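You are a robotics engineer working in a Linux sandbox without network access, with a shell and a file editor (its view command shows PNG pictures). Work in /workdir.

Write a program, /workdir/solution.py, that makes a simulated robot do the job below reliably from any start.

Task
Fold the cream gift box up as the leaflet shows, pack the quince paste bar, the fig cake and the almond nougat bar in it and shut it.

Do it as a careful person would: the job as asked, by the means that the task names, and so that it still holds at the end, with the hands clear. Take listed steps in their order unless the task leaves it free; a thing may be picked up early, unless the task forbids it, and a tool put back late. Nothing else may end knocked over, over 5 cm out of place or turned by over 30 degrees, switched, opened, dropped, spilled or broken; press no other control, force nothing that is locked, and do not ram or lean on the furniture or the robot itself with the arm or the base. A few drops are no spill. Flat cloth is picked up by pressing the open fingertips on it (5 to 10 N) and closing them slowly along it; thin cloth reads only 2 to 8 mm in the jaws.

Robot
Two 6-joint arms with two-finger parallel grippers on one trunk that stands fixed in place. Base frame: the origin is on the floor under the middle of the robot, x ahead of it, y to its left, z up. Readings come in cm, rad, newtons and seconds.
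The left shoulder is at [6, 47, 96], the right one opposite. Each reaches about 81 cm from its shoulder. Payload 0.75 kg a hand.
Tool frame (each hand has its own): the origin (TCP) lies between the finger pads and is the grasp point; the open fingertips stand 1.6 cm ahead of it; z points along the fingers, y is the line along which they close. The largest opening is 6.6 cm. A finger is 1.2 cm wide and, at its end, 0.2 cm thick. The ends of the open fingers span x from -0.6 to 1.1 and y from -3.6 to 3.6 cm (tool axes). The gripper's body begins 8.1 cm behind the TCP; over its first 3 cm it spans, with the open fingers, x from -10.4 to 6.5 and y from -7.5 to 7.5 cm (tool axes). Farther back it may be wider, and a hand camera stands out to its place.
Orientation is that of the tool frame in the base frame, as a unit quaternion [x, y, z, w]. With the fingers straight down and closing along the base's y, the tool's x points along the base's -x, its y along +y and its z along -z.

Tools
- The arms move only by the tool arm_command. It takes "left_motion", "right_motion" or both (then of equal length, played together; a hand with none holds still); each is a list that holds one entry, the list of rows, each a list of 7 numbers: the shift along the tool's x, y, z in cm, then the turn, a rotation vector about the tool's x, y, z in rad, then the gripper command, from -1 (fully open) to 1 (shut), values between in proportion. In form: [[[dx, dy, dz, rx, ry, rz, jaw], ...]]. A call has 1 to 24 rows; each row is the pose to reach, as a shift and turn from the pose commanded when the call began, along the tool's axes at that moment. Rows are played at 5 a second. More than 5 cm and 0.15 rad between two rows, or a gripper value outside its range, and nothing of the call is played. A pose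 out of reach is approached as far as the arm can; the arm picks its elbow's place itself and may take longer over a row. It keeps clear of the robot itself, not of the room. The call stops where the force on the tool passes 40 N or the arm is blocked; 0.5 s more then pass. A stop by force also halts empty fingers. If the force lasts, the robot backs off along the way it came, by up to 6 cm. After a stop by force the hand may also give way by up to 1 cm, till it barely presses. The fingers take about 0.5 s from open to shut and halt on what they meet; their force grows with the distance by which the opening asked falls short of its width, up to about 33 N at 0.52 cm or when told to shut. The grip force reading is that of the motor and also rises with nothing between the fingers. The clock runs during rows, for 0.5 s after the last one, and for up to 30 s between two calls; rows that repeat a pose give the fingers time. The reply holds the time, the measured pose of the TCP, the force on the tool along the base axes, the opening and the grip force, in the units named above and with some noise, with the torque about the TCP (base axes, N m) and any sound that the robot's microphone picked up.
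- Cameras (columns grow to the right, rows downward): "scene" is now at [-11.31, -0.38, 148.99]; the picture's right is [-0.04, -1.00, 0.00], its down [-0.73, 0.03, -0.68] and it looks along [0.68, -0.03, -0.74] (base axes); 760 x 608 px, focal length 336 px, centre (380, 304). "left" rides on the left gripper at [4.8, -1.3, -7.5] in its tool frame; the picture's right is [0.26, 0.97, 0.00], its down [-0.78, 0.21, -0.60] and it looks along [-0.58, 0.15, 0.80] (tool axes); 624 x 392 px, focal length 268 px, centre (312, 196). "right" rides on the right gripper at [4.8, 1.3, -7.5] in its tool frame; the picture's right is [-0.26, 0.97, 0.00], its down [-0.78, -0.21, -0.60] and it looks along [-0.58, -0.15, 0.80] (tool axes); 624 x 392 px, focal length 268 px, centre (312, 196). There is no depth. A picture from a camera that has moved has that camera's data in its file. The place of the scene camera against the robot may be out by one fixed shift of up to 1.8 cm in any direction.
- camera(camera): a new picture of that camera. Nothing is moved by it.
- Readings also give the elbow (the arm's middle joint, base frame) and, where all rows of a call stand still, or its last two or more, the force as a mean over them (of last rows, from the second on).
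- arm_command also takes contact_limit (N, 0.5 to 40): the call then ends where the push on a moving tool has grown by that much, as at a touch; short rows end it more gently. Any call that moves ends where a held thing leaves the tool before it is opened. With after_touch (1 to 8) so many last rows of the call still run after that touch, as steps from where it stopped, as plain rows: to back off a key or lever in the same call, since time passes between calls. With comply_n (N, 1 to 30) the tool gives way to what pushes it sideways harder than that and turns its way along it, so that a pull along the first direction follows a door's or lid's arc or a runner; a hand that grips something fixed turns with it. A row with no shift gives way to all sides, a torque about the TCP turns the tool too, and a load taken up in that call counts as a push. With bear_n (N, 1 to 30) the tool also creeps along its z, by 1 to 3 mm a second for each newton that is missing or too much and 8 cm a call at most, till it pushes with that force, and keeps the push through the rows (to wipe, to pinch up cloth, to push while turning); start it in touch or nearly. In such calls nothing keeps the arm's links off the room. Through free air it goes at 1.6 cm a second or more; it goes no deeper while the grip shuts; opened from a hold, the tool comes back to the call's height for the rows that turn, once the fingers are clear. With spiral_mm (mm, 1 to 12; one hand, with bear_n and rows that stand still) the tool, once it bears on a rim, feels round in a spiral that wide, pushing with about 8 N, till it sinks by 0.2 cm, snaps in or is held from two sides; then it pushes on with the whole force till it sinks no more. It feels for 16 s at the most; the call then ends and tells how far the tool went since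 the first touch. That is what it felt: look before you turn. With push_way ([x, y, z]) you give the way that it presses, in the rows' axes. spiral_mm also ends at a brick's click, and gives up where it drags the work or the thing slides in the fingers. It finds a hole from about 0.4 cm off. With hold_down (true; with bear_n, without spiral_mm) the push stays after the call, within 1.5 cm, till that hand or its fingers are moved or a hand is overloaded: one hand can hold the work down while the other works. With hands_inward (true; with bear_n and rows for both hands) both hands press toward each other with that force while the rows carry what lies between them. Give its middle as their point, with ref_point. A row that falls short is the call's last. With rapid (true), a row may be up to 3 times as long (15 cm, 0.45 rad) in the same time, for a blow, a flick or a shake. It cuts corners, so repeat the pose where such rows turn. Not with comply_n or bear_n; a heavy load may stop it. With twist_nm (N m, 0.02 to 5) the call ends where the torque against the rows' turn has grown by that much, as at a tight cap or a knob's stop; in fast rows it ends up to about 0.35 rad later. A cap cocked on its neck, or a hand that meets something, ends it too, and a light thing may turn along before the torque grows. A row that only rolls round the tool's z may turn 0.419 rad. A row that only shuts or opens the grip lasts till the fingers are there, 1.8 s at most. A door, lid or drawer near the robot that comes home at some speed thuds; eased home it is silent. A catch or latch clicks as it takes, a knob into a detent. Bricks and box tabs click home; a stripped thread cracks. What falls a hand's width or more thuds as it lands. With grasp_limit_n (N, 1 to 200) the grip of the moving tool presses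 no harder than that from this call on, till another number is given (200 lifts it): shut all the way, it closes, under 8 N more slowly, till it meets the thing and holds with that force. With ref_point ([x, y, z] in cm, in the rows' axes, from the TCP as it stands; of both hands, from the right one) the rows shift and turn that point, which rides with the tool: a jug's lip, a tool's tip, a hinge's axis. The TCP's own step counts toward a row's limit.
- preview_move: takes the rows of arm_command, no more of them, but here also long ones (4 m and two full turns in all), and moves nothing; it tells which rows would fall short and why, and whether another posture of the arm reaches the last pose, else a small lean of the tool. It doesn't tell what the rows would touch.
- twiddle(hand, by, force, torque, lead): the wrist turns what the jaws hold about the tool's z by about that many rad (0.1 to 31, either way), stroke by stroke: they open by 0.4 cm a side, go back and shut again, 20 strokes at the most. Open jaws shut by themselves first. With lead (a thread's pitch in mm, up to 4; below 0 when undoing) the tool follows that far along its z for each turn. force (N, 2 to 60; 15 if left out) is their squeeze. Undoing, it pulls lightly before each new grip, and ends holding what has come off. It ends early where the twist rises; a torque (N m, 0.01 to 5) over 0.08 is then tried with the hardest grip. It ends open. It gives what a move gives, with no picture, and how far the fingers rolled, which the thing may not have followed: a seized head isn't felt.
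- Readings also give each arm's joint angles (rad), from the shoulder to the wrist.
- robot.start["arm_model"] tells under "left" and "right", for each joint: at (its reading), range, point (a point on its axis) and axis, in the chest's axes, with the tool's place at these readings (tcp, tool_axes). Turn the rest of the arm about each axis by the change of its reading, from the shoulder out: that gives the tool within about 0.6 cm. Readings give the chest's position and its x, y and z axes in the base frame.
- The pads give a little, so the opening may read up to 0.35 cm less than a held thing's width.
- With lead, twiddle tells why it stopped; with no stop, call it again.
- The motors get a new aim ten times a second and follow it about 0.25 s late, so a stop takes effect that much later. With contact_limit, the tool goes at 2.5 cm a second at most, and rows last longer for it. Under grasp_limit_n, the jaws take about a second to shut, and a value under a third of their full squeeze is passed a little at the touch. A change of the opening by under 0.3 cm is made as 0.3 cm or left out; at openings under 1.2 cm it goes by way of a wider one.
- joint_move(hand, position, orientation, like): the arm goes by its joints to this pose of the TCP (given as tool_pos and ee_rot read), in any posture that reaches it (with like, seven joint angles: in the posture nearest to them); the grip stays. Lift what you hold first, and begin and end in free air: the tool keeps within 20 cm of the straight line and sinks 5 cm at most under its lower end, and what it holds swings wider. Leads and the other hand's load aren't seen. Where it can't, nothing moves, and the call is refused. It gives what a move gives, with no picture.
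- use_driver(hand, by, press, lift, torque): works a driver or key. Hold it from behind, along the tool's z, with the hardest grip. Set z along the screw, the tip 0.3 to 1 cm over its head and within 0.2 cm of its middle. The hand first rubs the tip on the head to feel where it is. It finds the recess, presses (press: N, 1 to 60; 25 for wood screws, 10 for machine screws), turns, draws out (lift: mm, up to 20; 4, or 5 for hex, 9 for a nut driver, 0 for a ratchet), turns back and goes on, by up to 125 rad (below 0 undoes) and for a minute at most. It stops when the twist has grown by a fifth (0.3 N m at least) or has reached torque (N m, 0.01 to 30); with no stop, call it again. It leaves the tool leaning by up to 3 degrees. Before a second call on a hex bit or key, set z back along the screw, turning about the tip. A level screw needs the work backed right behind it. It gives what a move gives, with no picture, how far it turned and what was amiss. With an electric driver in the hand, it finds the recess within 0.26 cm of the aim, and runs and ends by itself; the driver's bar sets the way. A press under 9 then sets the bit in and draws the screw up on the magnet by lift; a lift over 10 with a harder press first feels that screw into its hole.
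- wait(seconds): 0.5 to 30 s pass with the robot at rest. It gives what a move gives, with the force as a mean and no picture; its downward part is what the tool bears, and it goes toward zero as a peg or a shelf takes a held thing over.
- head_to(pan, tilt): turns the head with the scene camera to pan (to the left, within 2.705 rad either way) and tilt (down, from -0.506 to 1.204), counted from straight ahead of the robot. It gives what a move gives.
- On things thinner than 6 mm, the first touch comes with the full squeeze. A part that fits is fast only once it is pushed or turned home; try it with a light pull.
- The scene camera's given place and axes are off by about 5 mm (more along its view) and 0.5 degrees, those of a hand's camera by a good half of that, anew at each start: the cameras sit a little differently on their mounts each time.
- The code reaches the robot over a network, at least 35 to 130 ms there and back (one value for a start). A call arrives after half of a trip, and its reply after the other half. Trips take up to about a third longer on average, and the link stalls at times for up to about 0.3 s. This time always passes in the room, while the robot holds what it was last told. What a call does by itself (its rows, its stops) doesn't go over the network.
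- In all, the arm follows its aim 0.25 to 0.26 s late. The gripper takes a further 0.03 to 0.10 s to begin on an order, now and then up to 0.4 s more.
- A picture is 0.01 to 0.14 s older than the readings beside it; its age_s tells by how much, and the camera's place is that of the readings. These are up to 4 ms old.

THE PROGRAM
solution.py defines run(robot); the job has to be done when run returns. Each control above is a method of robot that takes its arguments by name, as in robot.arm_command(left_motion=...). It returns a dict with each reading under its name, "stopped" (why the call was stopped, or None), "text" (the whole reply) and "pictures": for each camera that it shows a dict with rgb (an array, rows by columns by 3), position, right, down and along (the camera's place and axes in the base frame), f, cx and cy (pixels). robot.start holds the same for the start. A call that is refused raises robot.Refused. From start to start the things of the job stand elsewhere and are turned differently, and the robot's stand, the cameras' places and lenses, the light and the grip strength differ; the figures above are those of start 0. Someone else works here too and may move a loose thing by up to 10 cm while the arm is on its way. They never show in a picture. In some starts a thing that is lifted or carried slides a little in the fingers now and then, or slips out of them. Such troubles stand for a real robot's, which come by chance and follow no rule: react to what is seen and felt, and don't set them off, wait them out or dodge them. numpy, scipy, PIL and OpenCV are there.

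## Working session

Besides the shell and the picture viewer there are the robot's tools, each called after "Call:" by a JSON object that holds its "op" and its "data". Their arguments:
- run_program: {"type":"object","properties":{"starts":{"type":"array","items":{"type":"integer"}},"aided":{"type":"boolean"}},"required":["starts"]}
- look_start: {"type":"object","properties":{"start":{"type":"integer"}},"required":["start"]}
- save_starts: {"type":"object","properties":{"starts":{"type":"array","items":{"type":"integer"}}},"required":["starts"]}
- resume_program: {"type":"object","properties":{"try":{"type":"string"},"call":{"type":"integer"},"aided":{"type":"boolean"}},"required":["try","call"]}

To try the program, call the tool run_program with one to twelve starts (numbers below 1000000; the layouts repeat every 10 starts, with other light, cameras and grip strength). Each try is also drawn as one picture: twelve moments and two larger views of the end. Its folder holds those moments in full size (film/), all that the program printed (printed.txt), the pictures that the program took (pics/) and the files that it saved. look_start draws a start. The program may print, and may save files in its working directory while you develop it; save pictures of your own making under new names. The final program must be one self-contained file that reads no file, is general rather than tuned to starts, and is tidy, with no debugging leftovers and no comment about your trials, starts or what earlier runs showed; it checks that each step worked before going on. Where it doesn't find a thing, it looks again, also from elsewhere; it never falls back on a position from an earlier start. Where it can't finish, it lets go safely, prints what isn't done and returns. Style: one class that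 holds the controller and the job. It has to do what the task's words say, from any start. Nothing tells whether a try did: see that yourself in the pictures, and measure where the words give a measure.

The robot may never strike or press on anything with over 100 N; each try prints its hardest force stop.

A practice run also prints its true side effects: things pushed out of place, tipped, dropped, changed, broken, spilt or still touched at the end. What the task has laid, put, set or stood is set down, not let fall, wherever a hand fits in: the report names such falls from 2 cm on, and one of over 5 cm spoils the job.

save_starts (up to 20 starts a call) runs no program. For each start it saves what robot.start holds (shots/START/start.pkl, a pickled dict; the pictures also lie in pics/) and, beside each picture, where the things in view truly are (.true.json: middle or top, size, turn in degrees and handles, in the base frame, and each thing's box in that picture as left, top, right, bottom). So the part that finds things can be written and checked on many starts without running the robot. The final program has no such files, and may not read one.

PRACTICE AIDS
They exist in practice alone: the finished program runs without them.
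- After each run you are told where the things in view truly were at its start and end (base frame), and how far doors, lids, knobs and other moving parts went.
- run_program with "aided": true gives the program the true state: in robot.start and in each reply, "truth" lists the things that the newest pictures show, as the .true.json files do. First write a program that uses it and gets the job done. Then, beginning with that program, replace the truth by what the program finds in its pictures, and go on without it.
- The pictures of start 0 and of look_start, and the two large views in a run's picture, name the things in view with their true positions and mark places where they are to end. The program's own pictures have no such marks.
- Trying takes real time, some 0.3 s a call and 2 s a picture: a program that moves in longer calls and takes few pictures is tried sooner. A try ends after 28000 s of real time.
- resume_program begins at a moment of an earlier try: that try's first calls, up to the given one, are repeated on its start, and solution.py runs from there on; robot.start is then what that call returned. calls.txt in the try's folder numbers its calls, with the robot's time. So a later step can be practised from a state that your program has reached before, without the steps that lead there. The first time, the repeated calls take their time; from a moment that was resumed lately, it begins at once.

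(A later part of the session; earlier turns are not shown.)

```bash
cd /workdir && cat src/c_fold.py
```

```text
    # ----------------------------------------------------------------------------------- folding

    def box_camera(self, view):
        return self.in_box_frame(self.camera_pose(view), self.origin, self.yaw)

    def in_place(self):
        """Whether the scene camera shows the box, and not the bare table, where the box is thought to be."""
        view = self.take("scene")
        inside = cv2.erode(silhouette(view, self.box_camera(view), self.folds), np.ones((5, 5), np.uint8))
        bare, card = ((view[key] * inside).sum() for key in ("wood", "card"))
        self.bare = bare / (bare + card + 1)
        return bare < 0.12 * (bare + card) + 40

    def confirm(self):
        if not self.in_place():
            raise RuntimeError("the box has moved")

    def locate(self, view):
        """Finds the box in the scene camera after it may have been pushed some way from where it was."""
        camera, margin, best = self.camera_pose(view), 60, None
        for turn in range(-45, 46, 3):
            mask = silhouette(view, self.in_box_frame(camera, self.origin, self.yaw + turn), self.folds)
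            grown = cv2.dilate(mask, np.ones((7, 7), np.uint8))
            x, y, w, h = cv2.boundingRect(grown)
            shape = np.float32(grown)[y:y + h, x:x + w] - 2 * mask[y:y + h, x:x + w]
            wood = np.pad(view["wood"], margin)[y:y + h + 2 * margin, x:x + w + 2 * margin]
            _, score, _, corner = cv2.minMaxLoc(cv2.matchTemplate(wood, shape, cv2.TM_CCORR))
            if best is None or score > best[0]:
                best = (score, turn, np.array(corner) - margin)
        pixel = project(view, camera, self.origin) + best[2]
        self.origin, self.yaw = on_plane(view, camera, pixel, self.origin[2]), self.yaw + best[1]
        self.track([view], reaches=(5, 4, 3, 2))

    def evidence(self, view):
        """For each pixel, how much it speaks for the box being there, and the picture's slopes off the table's edges."""
        pixels = np.dstack(np.mgrid[:view["card"].shape[0], :view["card"].shape[1]][::-1])
        points = on_plane(view, self.camera_pose(view), pixels, self.origin[2])[..., :2]
        corners = self.table[:, 0]
        inside = np.inf
        for a, b in zip(corners, np.roll(corners, -1, 0)):
            inward = unit((b - a)[::-1] * [-1, 1])
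            inside = np.minimum(inside, (points - a) @ inward * np.sign((corners.mean(0) - a) @ inward))
        sign = view["card"] * (inside > 1.5) * (points[..., 0] < self.far - 1) - view["wood"]
        slopes = [gaussian_filter(np.log(view["blue"] + 20), 1.0, order=order) * (abs(inside) > 2) for order in ((0, 1), (1, 0))]
        return sign * (0.25 if view["camera"] in HANDS else 1.0), slopes

    def measure(self, views, names, loose=()):
        """Finds in these views where the box is and how far the named creases, and the loose ones, are folded."""
        def support(trial):
            folds = {**self.folds, **trial}
            return sum((silhouette(view, pose, folds) * sign).sum() + 6 * edge_support(view, slopes, pose, folds, trial)
                       for view, pose, (sign, slopes) in zip(views, poses, signs)) - 0.5 * sum(
                           abs(fold - expected.get(name, 0)) for name, fold in trial.items())

        signs, expected = [self.evidence(view) for view in views], dict(self.folds)
        free = [name for name in loose if name in self.folds and name not in names] + list(names)
        for groups, step in (([[name] for name in free if name not in names] + [names], 6), ([[name] for name in free], 3)):
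            self.locate(views[0])
            poses = [self.box_camera(view) for view in views]
            for group in groups:
                trials = itertools.product(*(np.arange(*FOLD_RANGES.get(name.split()[-1], (0.0, 103)), step) for name in group))
                self.folds.update(max((dict(zip(group, trial)) for trial in trials), key=support))
        self.track(views, free, reaches=(5, 3, 2))
        return min(self.folds[name] for name in names)

    def inspect(self, *names):
        """Takes the hands aside and measures the box with all three cameras; returns the least fold of these creases."""
        self.arrive({hand: self.pose(hand, ASIDE, lean(0, 85), OPEN) for hand in HANDS})
        views = [self.take(camera) for camera in ("scene", *HANDS)]
        self.keep(views, names)
        return self.measure(views, names, ("lid",) if self.latched else ("front", "back", "lid"))

    def withdraw(self, hand, *steps):
        """Takes the hand away by these steps in the box frame, without turning it."""
        tip = forward(hand, self.goal[hand])[0]
        ways = np.cumsum([(0, 0, 0), *steps], 0) * [HANDS[hand], 1, 1] @ rz(self.yaw).T
        self.move(hand, *[(tip + way, None, None, np.zeros(3)) for way in ways], step=2.5)

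    def arrive(self, targets):
        """Takes hands to these waypoints; one that has to turn far does so out at the side of the box."""
        aside = {}
        for hand, (tip, axes, jaw, _) in targets.items():
            if abs(inverse(hand, tip, axes) - self.goal[hand])[3:].max() > 0.7:
                aside[hand] = (self.pose(hand, ASIDE, np.eye(3))[0], axes, jaw)
        if aside:
            self.move_both({hand: [(target[0],)] for hand, target in aside.items()}, step=4.0)
            self.fly(aside)
        self.fly(targets)

    def hold_down(self, hand, u, v, axes, jaw=0.0, above=8.0):
        """Presses the fingertips on a flat part of the box."""
        def at(z, force=0.0):
            return self.pose(hand, np.array([u, v, CARD + 0.5 * abs(axes[2, 0]) + z]), axes, jaw, push=-force * UP)
        self.arrive({hand: at(above)})
        self.confirm()
        self.touch(hand, at(1.0), step=2.0, settle=True)
        self.touch(hand, at(0), at(0, HOLD_FORCE), step=0.5)

    def work(self, hand, waypoints, step, share=0.7):
        """Moves one hand while the other holds the box down and takes this share of the push."""
        holder, rows = OTHER[hand], self.rows(hand, waypoints, step)
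        brace = [(self.goal[holder], self.jaw[holder], self.push[holder] * UP - share * push * [1, 1, 0])
                 for _, _, push in rows]
        if not self.play({hand: rows, holder: brace}):
            raise RuntimeError(f"the {hand} hand was stopped")

    def follow(self, hand, waypoints, gain=2.0):
        """Like work, but halts at each waypoint and adds to the push what it takes to keep the soft arm on its way."""
        extra = np.zeros(3)
        for tip, axes, jaw, push in waypoints:
            self.work(hand, [(tip, axes, jaw, push + extra)], 0.7)
            extra = np.clip(extra + gain * (tip - self.where(hand)[0]), -6, 6)

    def prise(self, hand, edge, outward, axes, radius, angle, force):
        """Lifts a flap off the table by the friction of one fingertip, pressed hard against its edge."""
        way = rz(outward) @ [1, 0, 0]

        def at(out, up, push=(0, 0, 0)):
            point = np.array([*edge, 0.2 * np.hypot(*axes[:2, 2])]) + out * way + up * UP
            return self.pose(hand, point, axes, OPEN, way, push)

        def arc(a, push):
            return at(radius * (cosd(a) - 1), radius * sind(a), -push * (cosd(a) * way + sind(a) * UP))

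        self.arrive({hand: at(0.9, 4)})
        self.track([self.take(hand)], reaches=(8, 5, 3, 2), slack=0.3)
        self.move(hand, at(0.85, 0.8), step=1.5, settle=True)
        self.work(hand, [at(0.8, 0), at(0.8, 0, -4 * UP), at(0, 0, -4 * UP)]
                  + [at(0, 0, -4 * UP - force * part * way) for part in (0.2, 0.4, 0.6, 0.8, 1)], 0.25)
        self.work(hand, [at(0, 0, -2 * UP - force * way)] + [arc(a, force) for a in np.linspace(0, angle, 5)], 0.3)
        self.work(hand, [arc(angle, 0), at(1.5, radius * sind(angle))], 1.0)

    def raise_front(self):
        """Prises up the right front ear, slips a finger under it to the front wall and lifts that."""
        axes = lean(-20, 30, 90)

        def at(u, fold, radius=4.6, inward=0.0, force=0.0):
            point = [u, -HALF_DEPTH, 0.15] + rx(-fold) @ [0, -radius, -0.55 * sind(fold)]
            return self.pose("right", point, axes, OPEN, -UP, force * rx(-fold) @ UP - [inward, 0, 0])

        self.hold_down("left", -3.0, -4.9, lean(22, 50))
        self.prise("right", (15.5, -7.9), 0, lean(0, 78, 90), 5.5, 30, 14)
        self.note("prised", "right front ear", cams=["right"])
        self.arrive({"right": self.pose("right", np.array([17.0, -9.7, 3]), axes, OPEN, -UP)})
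        self.move("right", at(16.5, 12, 4.2), settle=True)
        self.work("right", [at(16.2, 0, 4.2), at(10.5, 0), at(10.3, 0, inward=4)], 0.5)
        self.work("right", [at(10.0, 8, inward=7, force=8), at(9.2, 14, inward=7, force=9), at(8.5, 22, inward=6, force=9)], 0.3)
        self.note("under", "front", "right front ear", cams=["right"])
        self.work("right", [at(8.2, fold, inward=2, force=9) for fold in range(30, 61, 10)], 0.8)
        self.note("60", "front", "right front ear", cams=["right"])
        self.work("right", [at(8.2, fold, inward=2, force=9) for fold in range(70, 91, 10)], 0.8)
        self.note("pushed", "front", "right front ear", cams=["right"])
        self.work("right", [at(8.2, 65), at(8.2, 35), at(8.2, 20), at(17, 20)], 2.0)
        self.folds.update({"front": 42.0, "right front ear": 12.0})
        self.withdraw("left", (2, 2, 9), (18, 0, 2))
        self.withdraw("right", (4, 0, 8))

    def on_front(self, hand, fold, jaw, radius=2.9, shift=(0, 0, 0), force=0.0, roll=0.0):
        """The waypoint with the jaws astride the front wall; roll tips the box about its side that is nearer to the hand."""
        pivot = np.array([10.3, 0, 0])
        point = np.add([5.8, -HALF_DEPTH, CARD / 2], shift) + rx(-fold) @ [0, -radius, 0]
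        return self.pose(hand, pivot + ry(roll) @ (point - pivot), ry(roll) @ rx(90 - fold) @ ry(20) @ lean(-90, 90, -90),
                         jaw, push=-force * UP)

    def check_pinch(self, hand, layers=1):
        if self.width(hand) < (layers - 0.75) * CARD:
            raise RuntimeError(f"the {hand} hand has missed the card")

    def pinch_front(self, hand, aside=0.0):
        """Takes the box by its front wall and sets it in its place, or so far to the left; returns the wall's fold."""
        fold = max(self.folds["front"], 78)
        shift = (0, -3.0 * sind(max(70 - self.folds["front"], 0)), 0)
        jaw, deep = (4.0, 2.8) if self.latched else (5.6, 2.0)
        self.arrive({hand: self.on_front(hand, fold, jaw, 9.0, shift)})
        self.confirm()
        self.touch(hand, self.on_front(hand, fold, jaw, deep, shift), step=1.5)
        self.move(hand, self.on_front(hand, fold, 0.0, deep + 0.4, shift), self.on_front(hand, fold, 0.0, 2.9, shift), hold=2)
        self.note("pinched %.2f" % self.width(hand), "front")
        self.check_pinch(hand)
        self.origin, self.yaw = self.work_place()
        self.origin[1] += aside
        self.touch(hand, self.on_front(hand, fold, 0.0), step=1.0)
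        return fold

    def release_front(self, hand, fold):
        self.move(hand, self.on_front(hand, fold, 0.0), step=1.5)
        self.move(hand, *[self.on_front(hand, fold, 4.0, radius) for radius in (2.9, 2.9, 9.0)])

    def slide_box(self, hand, aside=0.0):
        """Brings the box to its place, or so far to the left of it."""
        if self.latched:
            self.inspect("lid")
        self.release_front(hand, self.pinch_front(hand, aside))
        self.inspect("lid" if self.latched else "front")

    def fold_front(self):
        """Bends the front wall far over the floor, so that it springs back to nearly upright."""
        self.move("right", *[self.on_front("right", fold, 0.0, force=4)
                             for fold in np.linspace(self.pinch_front("right"), 140, 7)], hold=1)
        self.note("turned", "front")
        self.move("right", *[self.on_front("right", fold, 0.0) for fold in range(124, 73, -10)])
        self.release_front("right", 76)
        self.folds["front"] = 72.0
        self.note("rest", "front")

    def raise_back(self):
        """Lifts the box by its front wall to get the jaws round a wing of the lid, and swings the back wall up by that.

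        The wing is bent straight again at the top, or the side wall would catch on it.
        """
        def on_wing(fold, jaw, force=0.0, back=0.0):
            normal, bend = rx(fold) @ UP, np.interp(fold, (15, 60), (35, 18)) - back
            point = rx(fold) @ ([9.2, 11.8, 0] + ry(-bend) @ [0.4, 0, 0]) + [0, HALF_DEPTH, 0]
            axes = rx(min(fold, 85)) @ ry(-bend) @ lean(np.interp(fold, (15, 70), (0, 18)), 0, 90)
            return self.pose("left", point, axes, jaw, -normal, force * normal)

        def under(u, z):
            return self.pose("left", np.array([u, 17.5, z]), lean(0, 35, 90), 5.6, -UP)

        self.pinch_front("right")
        self.move("right", self.on_front("right", 78, 0.0, shift=9 * UP), step=2.0)
        self.arrive({"left": under(17.5, 3.5)})
        self.check_pinch("right")
        self.move("left", under(16.5, 0.5), under(9.8, 0.5), step=1.5)
        self.note("under", "front", "back", "left wing")
        self.move("right", self.on_front("right", 82, 0.0), step=1.5)
        self.move("left", under(9.8, 1.2), on_wing(8, 0.0), hold=2)
        self.note("pinched %.2f" % self.width("left"), "front", "back", "left wing")
        self.release_front("right", 84)
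        self.check_pinch("left")
        self.folds["back"] = 8.0
        self.hold_down("right", 0, -0.5, lean(-10, 55))
        self.work("left", [on_wing(8, 1.5)] + [on_wing(fold, 2.0, force=3) for fold in range(20, 91, 10)], 1.5)
        self.note("pushed", "back", "lid", "left wing")
        self.work("left", [on_wing(85, 0.0)] * 3 + [on_wing(85, 0.0, back=back) for back in (15, 30, 44, 44, 30, 15)], 1.5)
        self.note("straight", "back", "lid", "left wing")
        self.work("left", [on_wing(fold, 3.0, back=12) for fold in range(80, 39, -10)], 2.5)
        self.folds["back"] = 44.0
        self.note("rest", "back", "lid", "left wing")
        self.withdraw("left", (9, 0, 3))
        self.withdraw("right", (0, 0, 8))

    def fold_back(self):
        """Bends the back wall far over the floor by the lid and holds it until the crease has set, so that it springs back upright.

        The floor bends its ears backward meanwhile.
        """
        def on_lid(fold, u=8.0, force=0.0):
            normal = rx(fold) @ UP
            point = rx(fold) @ [u, 11.0, -np.interp(fold, (85, 150), (0, 0.6))] + [0, HALF_DEPTH, 0]
            slant, bend = np.interp(fold, (60, 100, 145), (16, 18, 38)), np.interp(fold, (60, 145), (10, 0))
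            return self.pose("left", point, rx(min(fold, 85)) @ ry(-bend) @ lean(slant, 0, 90), OPEN, -normal, force * normal)

        start = np.clip(self.folds["back"] - 7, 32, 60)
        self.hold_down("right", 14.5, -1.5, lean(0, 45), 3.4)
        self.arrive({"left": on_lid(start, 18.0)})
        self.work("left", [on_lid(start)] + [on_lid(fold, force=3) for fold in np.linspace(start + 15, 156, 11)]
                  + [on_lid(160, force=9)] * 3, 1.5)
        self.note("pushed", "back", "lid", "left wing", "front")
        self.reading = self.robot.wait(seconds=25)
        self.work("left", [on_lid(fold) for fold in range(150, 69, -10)] + [on_lid(70, 17.5)], 2.5)
        self.folds.update({"back": 85.0, "lid": 3.0, "left back ear": -32.0, "right back ear": -32.0})
        self.note("back done", "back", "lid", "left wing", "front")
        self.withdraw("right", (0, 0, 8))

    def fold_ears(self, hand):
        """Pushes the ears on one side far inward, while the other hand holds the box down by its flat side."""
        self.hold_down(OTHER[hand], 14.0, 0.0, lean(0, 45), OPEN)
        for wall, side, start, slants, roll in (("back", 1, -55, (8, -10, -18), 5), ("front", -1, -25, (10, 10, 10), 35)):
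            def at(angle, out=0.0):
                reach = np.interp(angle, (30, 90), (3.9, 3.6 + 0.3 * side)) + out
                turn, shift = panel_frames({**self.folds, f"right {wall} ear": angle})[f"right {wall} ear"]
                point = [9.98 + reach, side * np.interp(angle, (40, 150), (8.9, 7.1)), -0.15]
                return self.pose(hand, turn @ point + shift, lean(np.interp(angle, (-55, -10, 150), slants), 34, roll))
            self.arrive({hand: at(start, 4.1)})
            self.work(hand, [at(start, 0.7)] + [at(angle) for angle in range(start + 15, 156, 15)], 1.0)
            self.note("pushed", wall, f"{hand} {wall} ear")
            self.work(hand, [at(angle) for angle in (120, 95, 70)] + [at(50, 5.2)], 2.0)
            self.folds[f"{hand} {wall} ear"] = 75.0
        self.withdraw(OTHER[hand], (0, 0, 8))

    def on_side(self, hand, folds, elevation, jaw, finger, radius, force=0.0, drag=0.0):
        """The waypoint with one fingertip on the outside of a side's inner wall, at these folds of its three creases."""
        turn, shift = panel_frames(dict(zip(("right outer", "right top", "right inner"), folds)))["right inner"]
        axes = rx(np.interp(elevation, (45, 62, 85), (0, 7, 21))) @ lean(0, elevation, 90)
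        return self.pose(hand, turn @ [16.3 + radius, -1.4, -0.1] + shift, axes, jaw, finger * np.array([1, 0, -1]),
                         turn @ [drag, 0, force])

    def raise_side(self, hand):
        """Tips the box by its front wall to get a finger under a side, sets it down again and swings the side upright."""
        names = [f"{hand} {part}" for part in ("outer", "top", "inner", "front ear", "back ear")] + ["front", "back"]
        holder = OTHER[hand]

        def under(u, z=0.7):
            return self.pose(hand, np.array([u, -1.4, z]), lean(0, 28, 90), OPEN, -UP)

        def at(folds, radius=3.2, force=0.0):
            return self.on_side(hand, folds, 33, 2.6, 1, radius, force)

        fold = self.pinch_front(holder)
        self.move(holder, self.on_front(holder, fold, 0.0, shift=1.2 * UP, roll=5), step=1.0, settle=True)
        self.arrive({hand: under(27.0, 4.0)})
        self.check_pinch(holder)
        self.touch(hand, under(25.5), under(19.2), step=1.5)
        self.note("under", *names[:3], "front")
        self.move(holder, *[self.on_front(holder, fold + 3, 0.0, force=force) for force in (0, HOLD_FORCE)], step=0.8)
        self.note("down", *names)
        self.work(hand, [at((outer, outer / 12, outer / 12), force=2) for outer in range(10, 91, 10)], 1.5)
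        self.note("up", *names)
        self.work(hand, [at((outer, 0, 0)) for outer in (70, 50, 35)] + [at((33, 0, 0), 9.5)], 2.5)
        self.folds[f"{hand} outer"] = 43.0
        self.release_front(holder, fold)
        self.withdraw(hand, (0, 0, 6))

    def roll_side(self, hand):
        """Pushes a side upright with one finger, just above its top strip so that the strip bends first."""
        names = [f"{hand} {part}" for part in ("outer", "top", "inner")] + ["front", "back"]

        def at(folds, radius, force=0.0, drag=0.0):
            return self.on_side(hand, folds, 35, np.interp(folds[0], (17, 32), (1.0, 4.2)), -1, radius, force, drag)

        self.arrive({hand: at((9.5, 0, 0), 8.0)})
        if self.folds.get(f"{hand} inner", 0) > 30:
            self.work(hand, [at((14, 0, 0), 4.0), at((32, 0, 0), 4.0)] + [at((outer, 46, 25), 1.9) for outer in range(45, 91, 15)], 1.0)
            self.note(f"upright {self.tipbox(hand)}", *names)
        else:
            self.work(hand, [at((17, 0, 0), 2.0), at((32, 0, 0), 2.0)] + [at((outer, 5, 5), 2.9 - outer / 53, 3) for outer in range(45, 91, 15)], 1.5)
            self.note(f"upright {self.tipbox(hand)}", *names)
            self.follow(hand, [at((90, top, 8 + top / 3), 1.2, 11, top / 6) for top in (8, 16, 26, 36, 46)], gain=4.0)
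        self.work(hand, [(None, None, None, -10 * UP)], 0.3)
        self.note(f"level {self.tipbox(hand)} {np.linalg.norm(self.where(hand)[0] - forward(hand, self.goal[hand])[0]):.2f}", *names)
        if HANDS[hand] * self.in_box(hand)[0] > 10.9:
            raise RuntimeError(f"the top of the {hand} side has not bent")
        self.folds.update({f"{hand} outer": 89.0, f"{hand} top": 46.0, f"{hand} inner": 25.0,
                           f"{hand} front ear": 89.0, f"{hand} back ear": 89.0})

    def lock_side(self, hand):
        """Rolls the inner wall down over the ears, squeezes it upright and slides its tabs into their slots."""
        names = [f"{hand} {part}" for part in ("outer", "top", "inner")] + ["front", "back"]

        def at(top, inner, elevation, jaw, radius, force=0.0, drag=0.0):
            return self.on_side(hand, (90, top, inner), elevation, jaw, -1, radius, force, drag)

        if not self.move(hand, at(66, 28, 31, 4.2, 1.0, 14, 4), at(98, 22, 29, 4.2, 1.0, 20, 16), step=0.3, hold=1):
            self.move(hand, at(98, 22, 29, 4.2, 1.0, 14, 10), step=0.3)
        self.note(f"top {self.tipbox(hand)}", *names)
        self.move(hand, at(85, 30, 40, 4.5, 1.0, 10, 6), at(85, 35, 88, 4.5, 1.3, 8, 6), step=0.5)
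        self.note(f"turned {self.tipbox(hand)}", *names)
        self.move(hand, at(98, 36, 90, 4.5, 1.6, 7, 6), at(98, 44, 93, 4.5, 2.8, 4, 4),
                  at(98, 53, 97, 4.2, 4.1, 2, 3), at(98, 58, 97, 3.8, 4.1, 2), step=0.3)
        self.note("astride", *names)
        self.move(hand, at(84, 80, 97, 2.8, 4.1, 0, -2), at(68, 103, 97, 2.0, 4.1, 0, -2), step=0.3)
        self.move(hand, (*at(64, 116, 97, 1.45, 4.1)[:2], 0.0, np.zeros(3)), hold=4)
        self.note("squeezed %.2f" % self.width(hand), *names)
        if not 2 * CARD < self.width(hand) < 5 * CARD:
            raise RuntimeError(f"the {hand} side has not rolled over its ears")
        tip, axes, _, _ = at(70, 110, 92, 1.0, 3.0)
        for grip in (8, 12, 16, 16):
            self.move(hand, (tip, axes, None, np.zeros(3)), hold=3, step=0.2, grasp_limit_n=3)
            self.move(hand, (tip,), hold=3, grasp_limit_n=grip)
            self.note("gripped %.2f %s" % (self.width(hand), self.tipbox(hand)), *names)
            self.move(hand, (tip - 0.3 * UP, None, None, -1.7 * grip * UP), hold=2, step=0.2)
            self.note("slid %.2f %s" % (self.width(hand), self.tipbox(hand)), *names)
            if self.clicks >= 2:
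                break
        self.move(hand, (tip, None, 3.0, np.zeros(3)), hold=2, grasp_limit_n=200)
        self.move(hand, (tip + 5 * UP, None, 4.0), (tip + 8 * UP, None, OPEN), step=2.0)
        self.note("released", *names)

    def press_side(self, hand):
        """Lays the fingers across the top of a rolled side and presses it home."""
        names = [f"{hand} {part}" for part in ("outer", "top", "inner")] + ["front", "back"]

        def at(above, force=0.0):
            return self.pose(hand, np.array([8.6, 0.0, 5.5 + above]), lean(0, 30), 4.0, push=-force * UP)

        self.fly({hand: at(5.0)})
        self.move(hand, at(1.2), step=1.5, settle=True)
        self.move(hand, at(0), at(0, 22), step=0.4, hold=2)
        self.note(f"pressed {self.tipbox(hand)}", *names)
        self.withdraw(hand, (0, 0, 5))
        self.note("off", *names)

    def close_side(self, hand):
        """Rolls a side over the ears and latches it, while the other hand holds the box down by its upright front wall."""
        holder, self.clicks = OTHER[hand], 0
        if self.folds[f"{hand} outer"] < 20:
            self.raise_side(hand)
        self.pinch_front(holder)
        self.move(holder, *[self.on_front(holder, 91, 0.0, force=force) for force in (0, HOLD_FORCE)], step=0.5)
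        self.folds["front"] = 90.0
        self.note("held", "front", "back")
        self.track([self.take("scene"), self.take(hand)], [f"{hand} outer"], reaches=(6, 4, 3, 2), slack=0.4)
        self.report("tracked", [f"{hand} outer"])
        self.roll_side(hand)
        self.lock_side(hand)
        if self.clicks >= 2:
            self.press_side(hand)
        self.release_front(holder, 89)

    def side_latched(self, hand):
        """Whether a side stays upright by itself; one that has not latched springs back, with its creases half bent."""
        outer, top, inner = parts = [f"{hand} {part}" for part in ("outer", "top", "inner")]
        if self.clicks >= 2:
            self.folds.update(zip(parts, (90.0, 92.0, 87.0)))
            if self.inspect(outer) > 80:
                self.latched.add(hand)
                self.folds.update(zip(parts, (90.0, 92.0, 87.0)), front=88.0, back=88.0)
                return True
        self.folds.update(zip(parts, (50.0, 15.0, 50.0)))
        self.inspect(outer, inner)
        return False
```

```bash
cd /workdir && cat src/d_pack.py; cat dev/final.py; cat dev/mk.py; diff -r src /tmp/src_089 | grep -v '^[<>]' | head -40
```

```text
    # ----------------------------------------------------------------------------------- packets

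    def see_packet(self, name, view, near=(42.0, 0.0), span=58.0):
        """The packet's x, y and yaw, or None."""
        pose, top = self.camera_pose(view), self.origin[2] + PACKET[2]
        score, place = match_packet(view, pose, name, np.array([*near[:2], top]), span, 0.5, range(0, 180, 15), self.far)
        if score > 0.8:
            score, place = match_packet(view, pose, name, np.array([*place[:2], top]), 1.0, 0.1,
                                        place[2] + np.arange(-15, 16, 1.5), self.far)
        return place if score > 1.0 else None

    def find_packets(self, names):
        """Finds these packets on the table with the scene camera; for one that is hidden, the hands go and look as well."""
        found = {}
        for spot in (None, (27, -42), (38, -22), (48, -36), (24, -26)):
            if spot:
                self.fly({hand: (*self.room_pose(hand, (*spot, 25), -165, 80), OPEN) for hand in HANDS})
            for camera in ("scene", *HANDS) if spot else ("scene",):
                view = self.take(camera)
                places = {name: self.see_packet(name, view) for name in names if name not in found}
                found.update({name: place for name, place in places.items() if place is not None})
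                if len(found) == len(names):
                    return found
        raise RuntimeError(" and ".join(f"the {name}" for name in names if name not in found) + " cannot be found")

    def look_into_box(self):
        """The u of each packet whose wrapper shows in the opening of the box."""
        self.park()
        view = self.take("scene")
        self.locate(view)
        u, v = np.mgrid[-9:9:0.2, -5:5:0.2]
        seen = colours(view, self.box_camera(view), np.dstack([u, v, 0 * u + 5.3]))
        return {name: u[mask].mean() for name in WRAPPERS if (mask := has_hue(name, *seen)).mean() > 0.012}

    def clear_of_leaflet(self, tip, axes):
        x, y, _ = (tip + (HAND_CORNERS - TIP) @ axes.T).T
        return not ((x > self.far - 1.5) & (abs(y) < 30)).any()

    def can_take(self, hand, way):
        """Whether the arm can come down to the first of these (tip, axes), pass through them all and rise from the last."""
        try:
            q = np.array([[inverse(hand, tip + [dx, 0, z], axes) for tip, axes in way] for dx, z in ((-0.4, 0), (-0.4, 10), (0.6, 10))])
        except RuntimeError:
            return False
        return (abs(np.diff(q, axis=1)).max() < 1.0 and abs(q[..., 5]).max() < 2.8 and q[..., 1].max() < 1.12
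                and q[..., 4].min() > 0.25 and all(self.clear_of_leaflet(*pose) for pose in way)
                and self.can_follow(hand, [q[1, 0], *q[0], q[1, -1]]))

    def plan_carry(self, hand, place, target, holds, onward=()):
        """Waypoints from the packet's place to the target, with the first of these holds that the arm can keep.

        The arm must also be able to go on from over the target to the points in onward.
        """
        least = wrap(target[2] - place[2], 180)
        for hold, turn in itertools.product(holds, (least, least - np.copysign(180, least))):
            start, end = (np.array([*point[:2], self.origin[2] + grasp_height(hold)]) for point in (place, target))
            way = [(start + part * (end - start) + 2.5 * UP, rz(target[2] - (1 - part) * turn) @ hold)
                   for part in np.linspace(0, 1, 6)]
            way = [(start, way[0][1]), *way, (end, way[-1][1])]
            if self.can_take(hand, way[:-1] + [(point, way[-1][1]) for point in onward or [end]]):
                return way
        return None

    def rake(self, hand, name, place):
        """Draws a packet that no grip can reach some way toward the middle of the hand's room, with both fingertips behind it."""
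        wanted = np.degrees(np.arctan2(-36 * HANDS[hand] - place[1], 42 - place[0]))
        quarter = round((wanted - place[2]) / 90)
        heading = place[2] + 90 * quarter
        forth = rz(heading) @ [1, 0, 0]
        behind = np.array([*place[:2], self.origin[2] + 1.0]) - PACKET[quarter % 2] / 2 * forth
        for elevation, roll in itertools.product((70, 60, 50, 85, 100, 115, 130), (0, 180)):
            axes = lean(heading, elevation, roll)
            first, last = behind - 2.8 * forth, behind + 5.0 * forth
            if self.can_take(hand, [(first, axes), (last, axes)]):
                self.fly({hand: (first + 9.5 * UP, axes, 3.0)})
                self.touch(hand, (first + 2 * UP,), step=2.0, settle=True)
                self.touch(hand, (first,), (last,), (last - 1.5 * forth,), step=0.8)
                self.move(hand, (last - 1.5 * forth + 9.5 * UP,), step=2.0)
                return
        raise RuntimeError(f"the {name} is out of reach")

    def pick(self, hand, name, place, axes):
        """Looks at the packet from close by and takes it gently by its long sides; False if it is not there."""
        def over(height):
            return np.array([*place[:2], self.origin[2] + height])

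        self.fly({hand: (over(10.5), axes, OPEN)})
        for _ in range(4):
            self.move(hand, (over(5), axes, OPEN), step=2.0, settle=True)
            seen = self.see_packet(name, self.take(hand), place, 7.0)
            if seen is None or abs(wrap(seen[2] - place[2], 180)) > 12:
                break
            axes, shift, place = rz(wrap(seen[2] - place[2], 180)) @ axes, np.hypot(*(seen - place)[:2]), seen
            if shift < 1.2:
                if (self.move(hand, (over(3), axes), (over(grasp_height(axes)),), step=1.0, settle=True)
                        and self.move(hand, (None, None, 0.0), hold=7, grasp_limit_n=3.5)
                        and abs(self.width(hand) - PACKET[1]) < 0.7):
                    return True
                break
        self.move(hand, (None, None, OPEN), (forward(hand, self.goal[hand])[0] + 9 * UP,), grasp_limit_n=200)
        return False

    def carry(self, hand, name, place, way, over_box=()):
        """Takes a packet from its place along the way, and on over the box if that is still there, and sets it down.

        Returns False if it did not get there.
        """
        if not self.pick(hand, name, place, way[0][1]):
            return False
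        lifted = forward(hand, self.goal[hand])[0] + way[1][0] - way[0][0]
        held = self.move(hand, (lifted,), *way[2:-1], step=2.0, settle=True) and self.width(hand) > PACKET[1] - 0.6
        if held and over_box and self.in_place():
            way = over_box
            held = self.move(hand, *way[:-1], step=2.0, settle=True) and self.width(hand) > PACKET[1] - 0.6
        held = (held and self.move(hand, (np.minimum(way[-2][0], way[-1][0] + 1.5 * UP),), step=1.0, settle=True)
                and self.move(hand, way[-1], step=0.5, hold=1))
        self.move(hand, (None, None, max(self.width(hand), PACKET[1]) + 0.6), hold=2)
        self.move(hand, (forward(hand, self.goal[hand])[0] + 9 * UP,), step=2.0)
        self.move(hand, (None, None, OPEN), grasp_limit_n=200)
        return held

    def lay_aside(self, name, places, failures):
        """Carries a packet to a free spot at the side; after failures it tries other holds.

        The box is first slid away from a packet that lies too near it to be taken.
        """
        holds = [rz(flip) @ rx(tilt) @ ry(slant) @ FINGERS_DOWN
                 for tilt in (0, 7, -7) for slant in (0, 15, -15, 30, -30) for flip in (0, 180)]
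        place = places[name]
        hand = "left" if place[1] > (self.origin[1] if self.latched else 0.0) else "right"
        if self.latched and abs(place[1] - self.origin[1]) < 20:
            self.slide_box(OTHER[hand], place[1] + 23 * HANDS[hand])
            self.park()
        spots = [np.array([x, -46 * HANDS[hand], -50 * HANDS[hand]]) for x in range(34, 57)]
        spot = min(spots, key=lambda spot: abs(spot[0] - place[0]) + 100 * sum(
            max(0, 11 - np.hypot(*(spot - places[other])[:2])) for other in places if other != name))
        way = self.plan_carry(hand, place, spot, holds[2 * failures:] + holds[:2 * failures])
        try:
            if way and failures % 3 < 2:
                return self.carry(hand, name, place, way)
            self.rake(hand, name, place)
        except RuntimeError as trouble:
            print(f"laying the {name} aside: {trouble}")
            self.back_off()
        return failures % 3 < 2 and not way

    def clear_room(self, names):
        """Lays these packets out of the way of the hands and of the blank, turned so that they can be carried into the box."""
        failures = dict.fromkeys(names, 0)
        for _ in range(12):
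            places = self.find_packets(names)
            astray = [name for name, (x, y, yaw) in places.items()
                      if not (42 < abs(y) < 52 and 31 < x < 59 and abs(wrap(yaw - np.copysign(50, y), 180)) < 20)]
            if not astray:
                return places
            failures[astray[0]] += not self.lay_aside(astray[0], places, failures[astray[0]])
            self.park()
        raise RuntimeError("the packets could not be laid out of the way")

    def pack(self):
        """Lays the packets side by side in the box."""
        for _ in range(9):
            packed = self.look_into_box()
            if len(packed) == len(WRAPPERS):
                return
            places = self.clear_room([name for name in WRAPPERS if name not in packed])
            self.recentre(3.0)
            name = max(places, key=lambda name: places[name][1])
            hand = "left" if places[name][1] > 0 else "right"
            slot = max(SLOTS, key=lambda u: min([3.0] + [abs(u - other) for other in packed.values()]))
            hold = rz(-90) @ lean(-90, 75, 180)
            beside, inside = (self.at([u, v, grasp_height(hold)]) for u, v in ((HANDS[hand] * 23.0, 0.0), (slot, 0.35)))
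            onward = [beside + 9.2 * UP, inside + 9.2 * UP, inside + CARD * UP]
            way = self.plan_carry(hand, places[name], np.array([*beside[:2], self.yaw + 90]), [hold], onward)
            if not way:
                raise RuntimeError(f"the {name} cannot be carried into the box")
            self.carry(hand, name, places[name], way, [(point,) for point in onward])
            self.withdraw(hand, (16, -3, 2))
        raise RuntimeError("the packets could not all be packed")
# builds the final solution.py from src/ without the development hooks
import glob,re,ast
src=''.join(open(p).read() for p in sorted(glob.glob('/workdir/src/[a-y]_*.py')))
out=[]
for l in src.split('\n'):
    if re.match(r'\s*self\.(note|mark|keep|report)\(',l) or re.match(r'\s*self\.bare =',l): continue
    if re.match(r'\s*names = \[f"\{hand\} \{part\}"',l): continue
    out.append(l)
s='\n'.join(out).rstrip()+'\n\n\ndef run(robot):\n    BoxPacker(robot).do_job()\n'
s=s.replace('"""\n\n        def ','"""\n        def ')
compile(s,'solution.py','exec'); open('/workdir/solution.py','w').write(s)
# usage: mk.py script.py [run state]
import sys,glob,base64,pickle
parts=sorted(glob.glob('/workdir/src/[a-z]_*.py')); st=''
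if len(sys.argv)>2:
    d=glob.glob('/workdir/runs/'+sys.argv[2]+'*')[0]; raw=open(f'{d}/state_{sys.argv[3]}.pkl','rb').read(); st=base64.b64encode(raw).decode(); print(d.split('/')[-1],'call',pickle.loads(raw)[0])
src=''.join(open(p).read() for p in parts)+f'\nSTATE={st!r}\n'+open(sys.argv[1]).read()
compile(src,'solution.py','exec'); open('/workdir/solution.py','w').write(src)
diff -r src/e_shut.py /tmp/src_089/e_shut.py
8,9c8,9
---
12c12
---
14c14
---
17c17
---
19,40c19,43
---
43,45c46
---
47,49c48
---
51d49
54,57c52,55
---
59,78c57,58
---
80,99c60,105
---
101c107,109
---
103c111
---
106,107c114
---
110,112c117,127
---
diff -r src/f_job.py /tmp/src_089/f_job.py
59d58
```

```bash
cd /workdir && cp /tmp/src_089/*.py src/ && python3 dev/final.py && python3 dev/lint.py | tail -20; wc -l solution.py; cp solution.py /tmp/solution_092.py; cat dev/d.sh
```

```text
unused local pace in drag 779
unused local point in drag 779
unused local tip in withdraw 899
unused local share in work 925
unused local top in side_latched 1188
unused local view in find_packets 1212
unused local seen in look_into_box 1226
unused local mask in look_into_box 1226
unused local dx in can_take 1239
unused local z in can_take 1239
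unused local turn in plan_carry 1249
unused local u in lambda 1370
unused local tip in let_go_lid 1432
unused local axes in let_go_lid 1432
unused globals ['rim_samples', 'run']
unused methods ['__init__', 'do_job']
undefined attrs []
unread attrs []
dups []
long lines 42
1568 solution.py
# dry run summary: worst clearance per function
python3 dev/dry.py 2>&1 | python3 -c "
import sys,re,collections
W=collections.OrderedDict()
for l in sys.stdin:
    if not l.startswith('#'): print(l.rstrip()[:200]); continue
    p=l.split(); fn=p[1].replace('<lambda>/','')
    for t in p[3:]:
        pass
    for m in re.finditer(r'(\S+\|[a-zA-Z. 0-9]+):(\S+?)@',' '.join(p[3:])):
        k,v=m.group(1),m.group(2); d=W.setdefault(fn,{})
        try: v=float(v); d[k]=min(v,d.get(k,9))
        except ValueError: d[k]=v
for f,d in W.items(): print(f,' '.join(f'{k}:{v}' for k,v in d.items())[:220])
"; grep -E "PRINT|FAILED" /tmp/dry/log.txt
```

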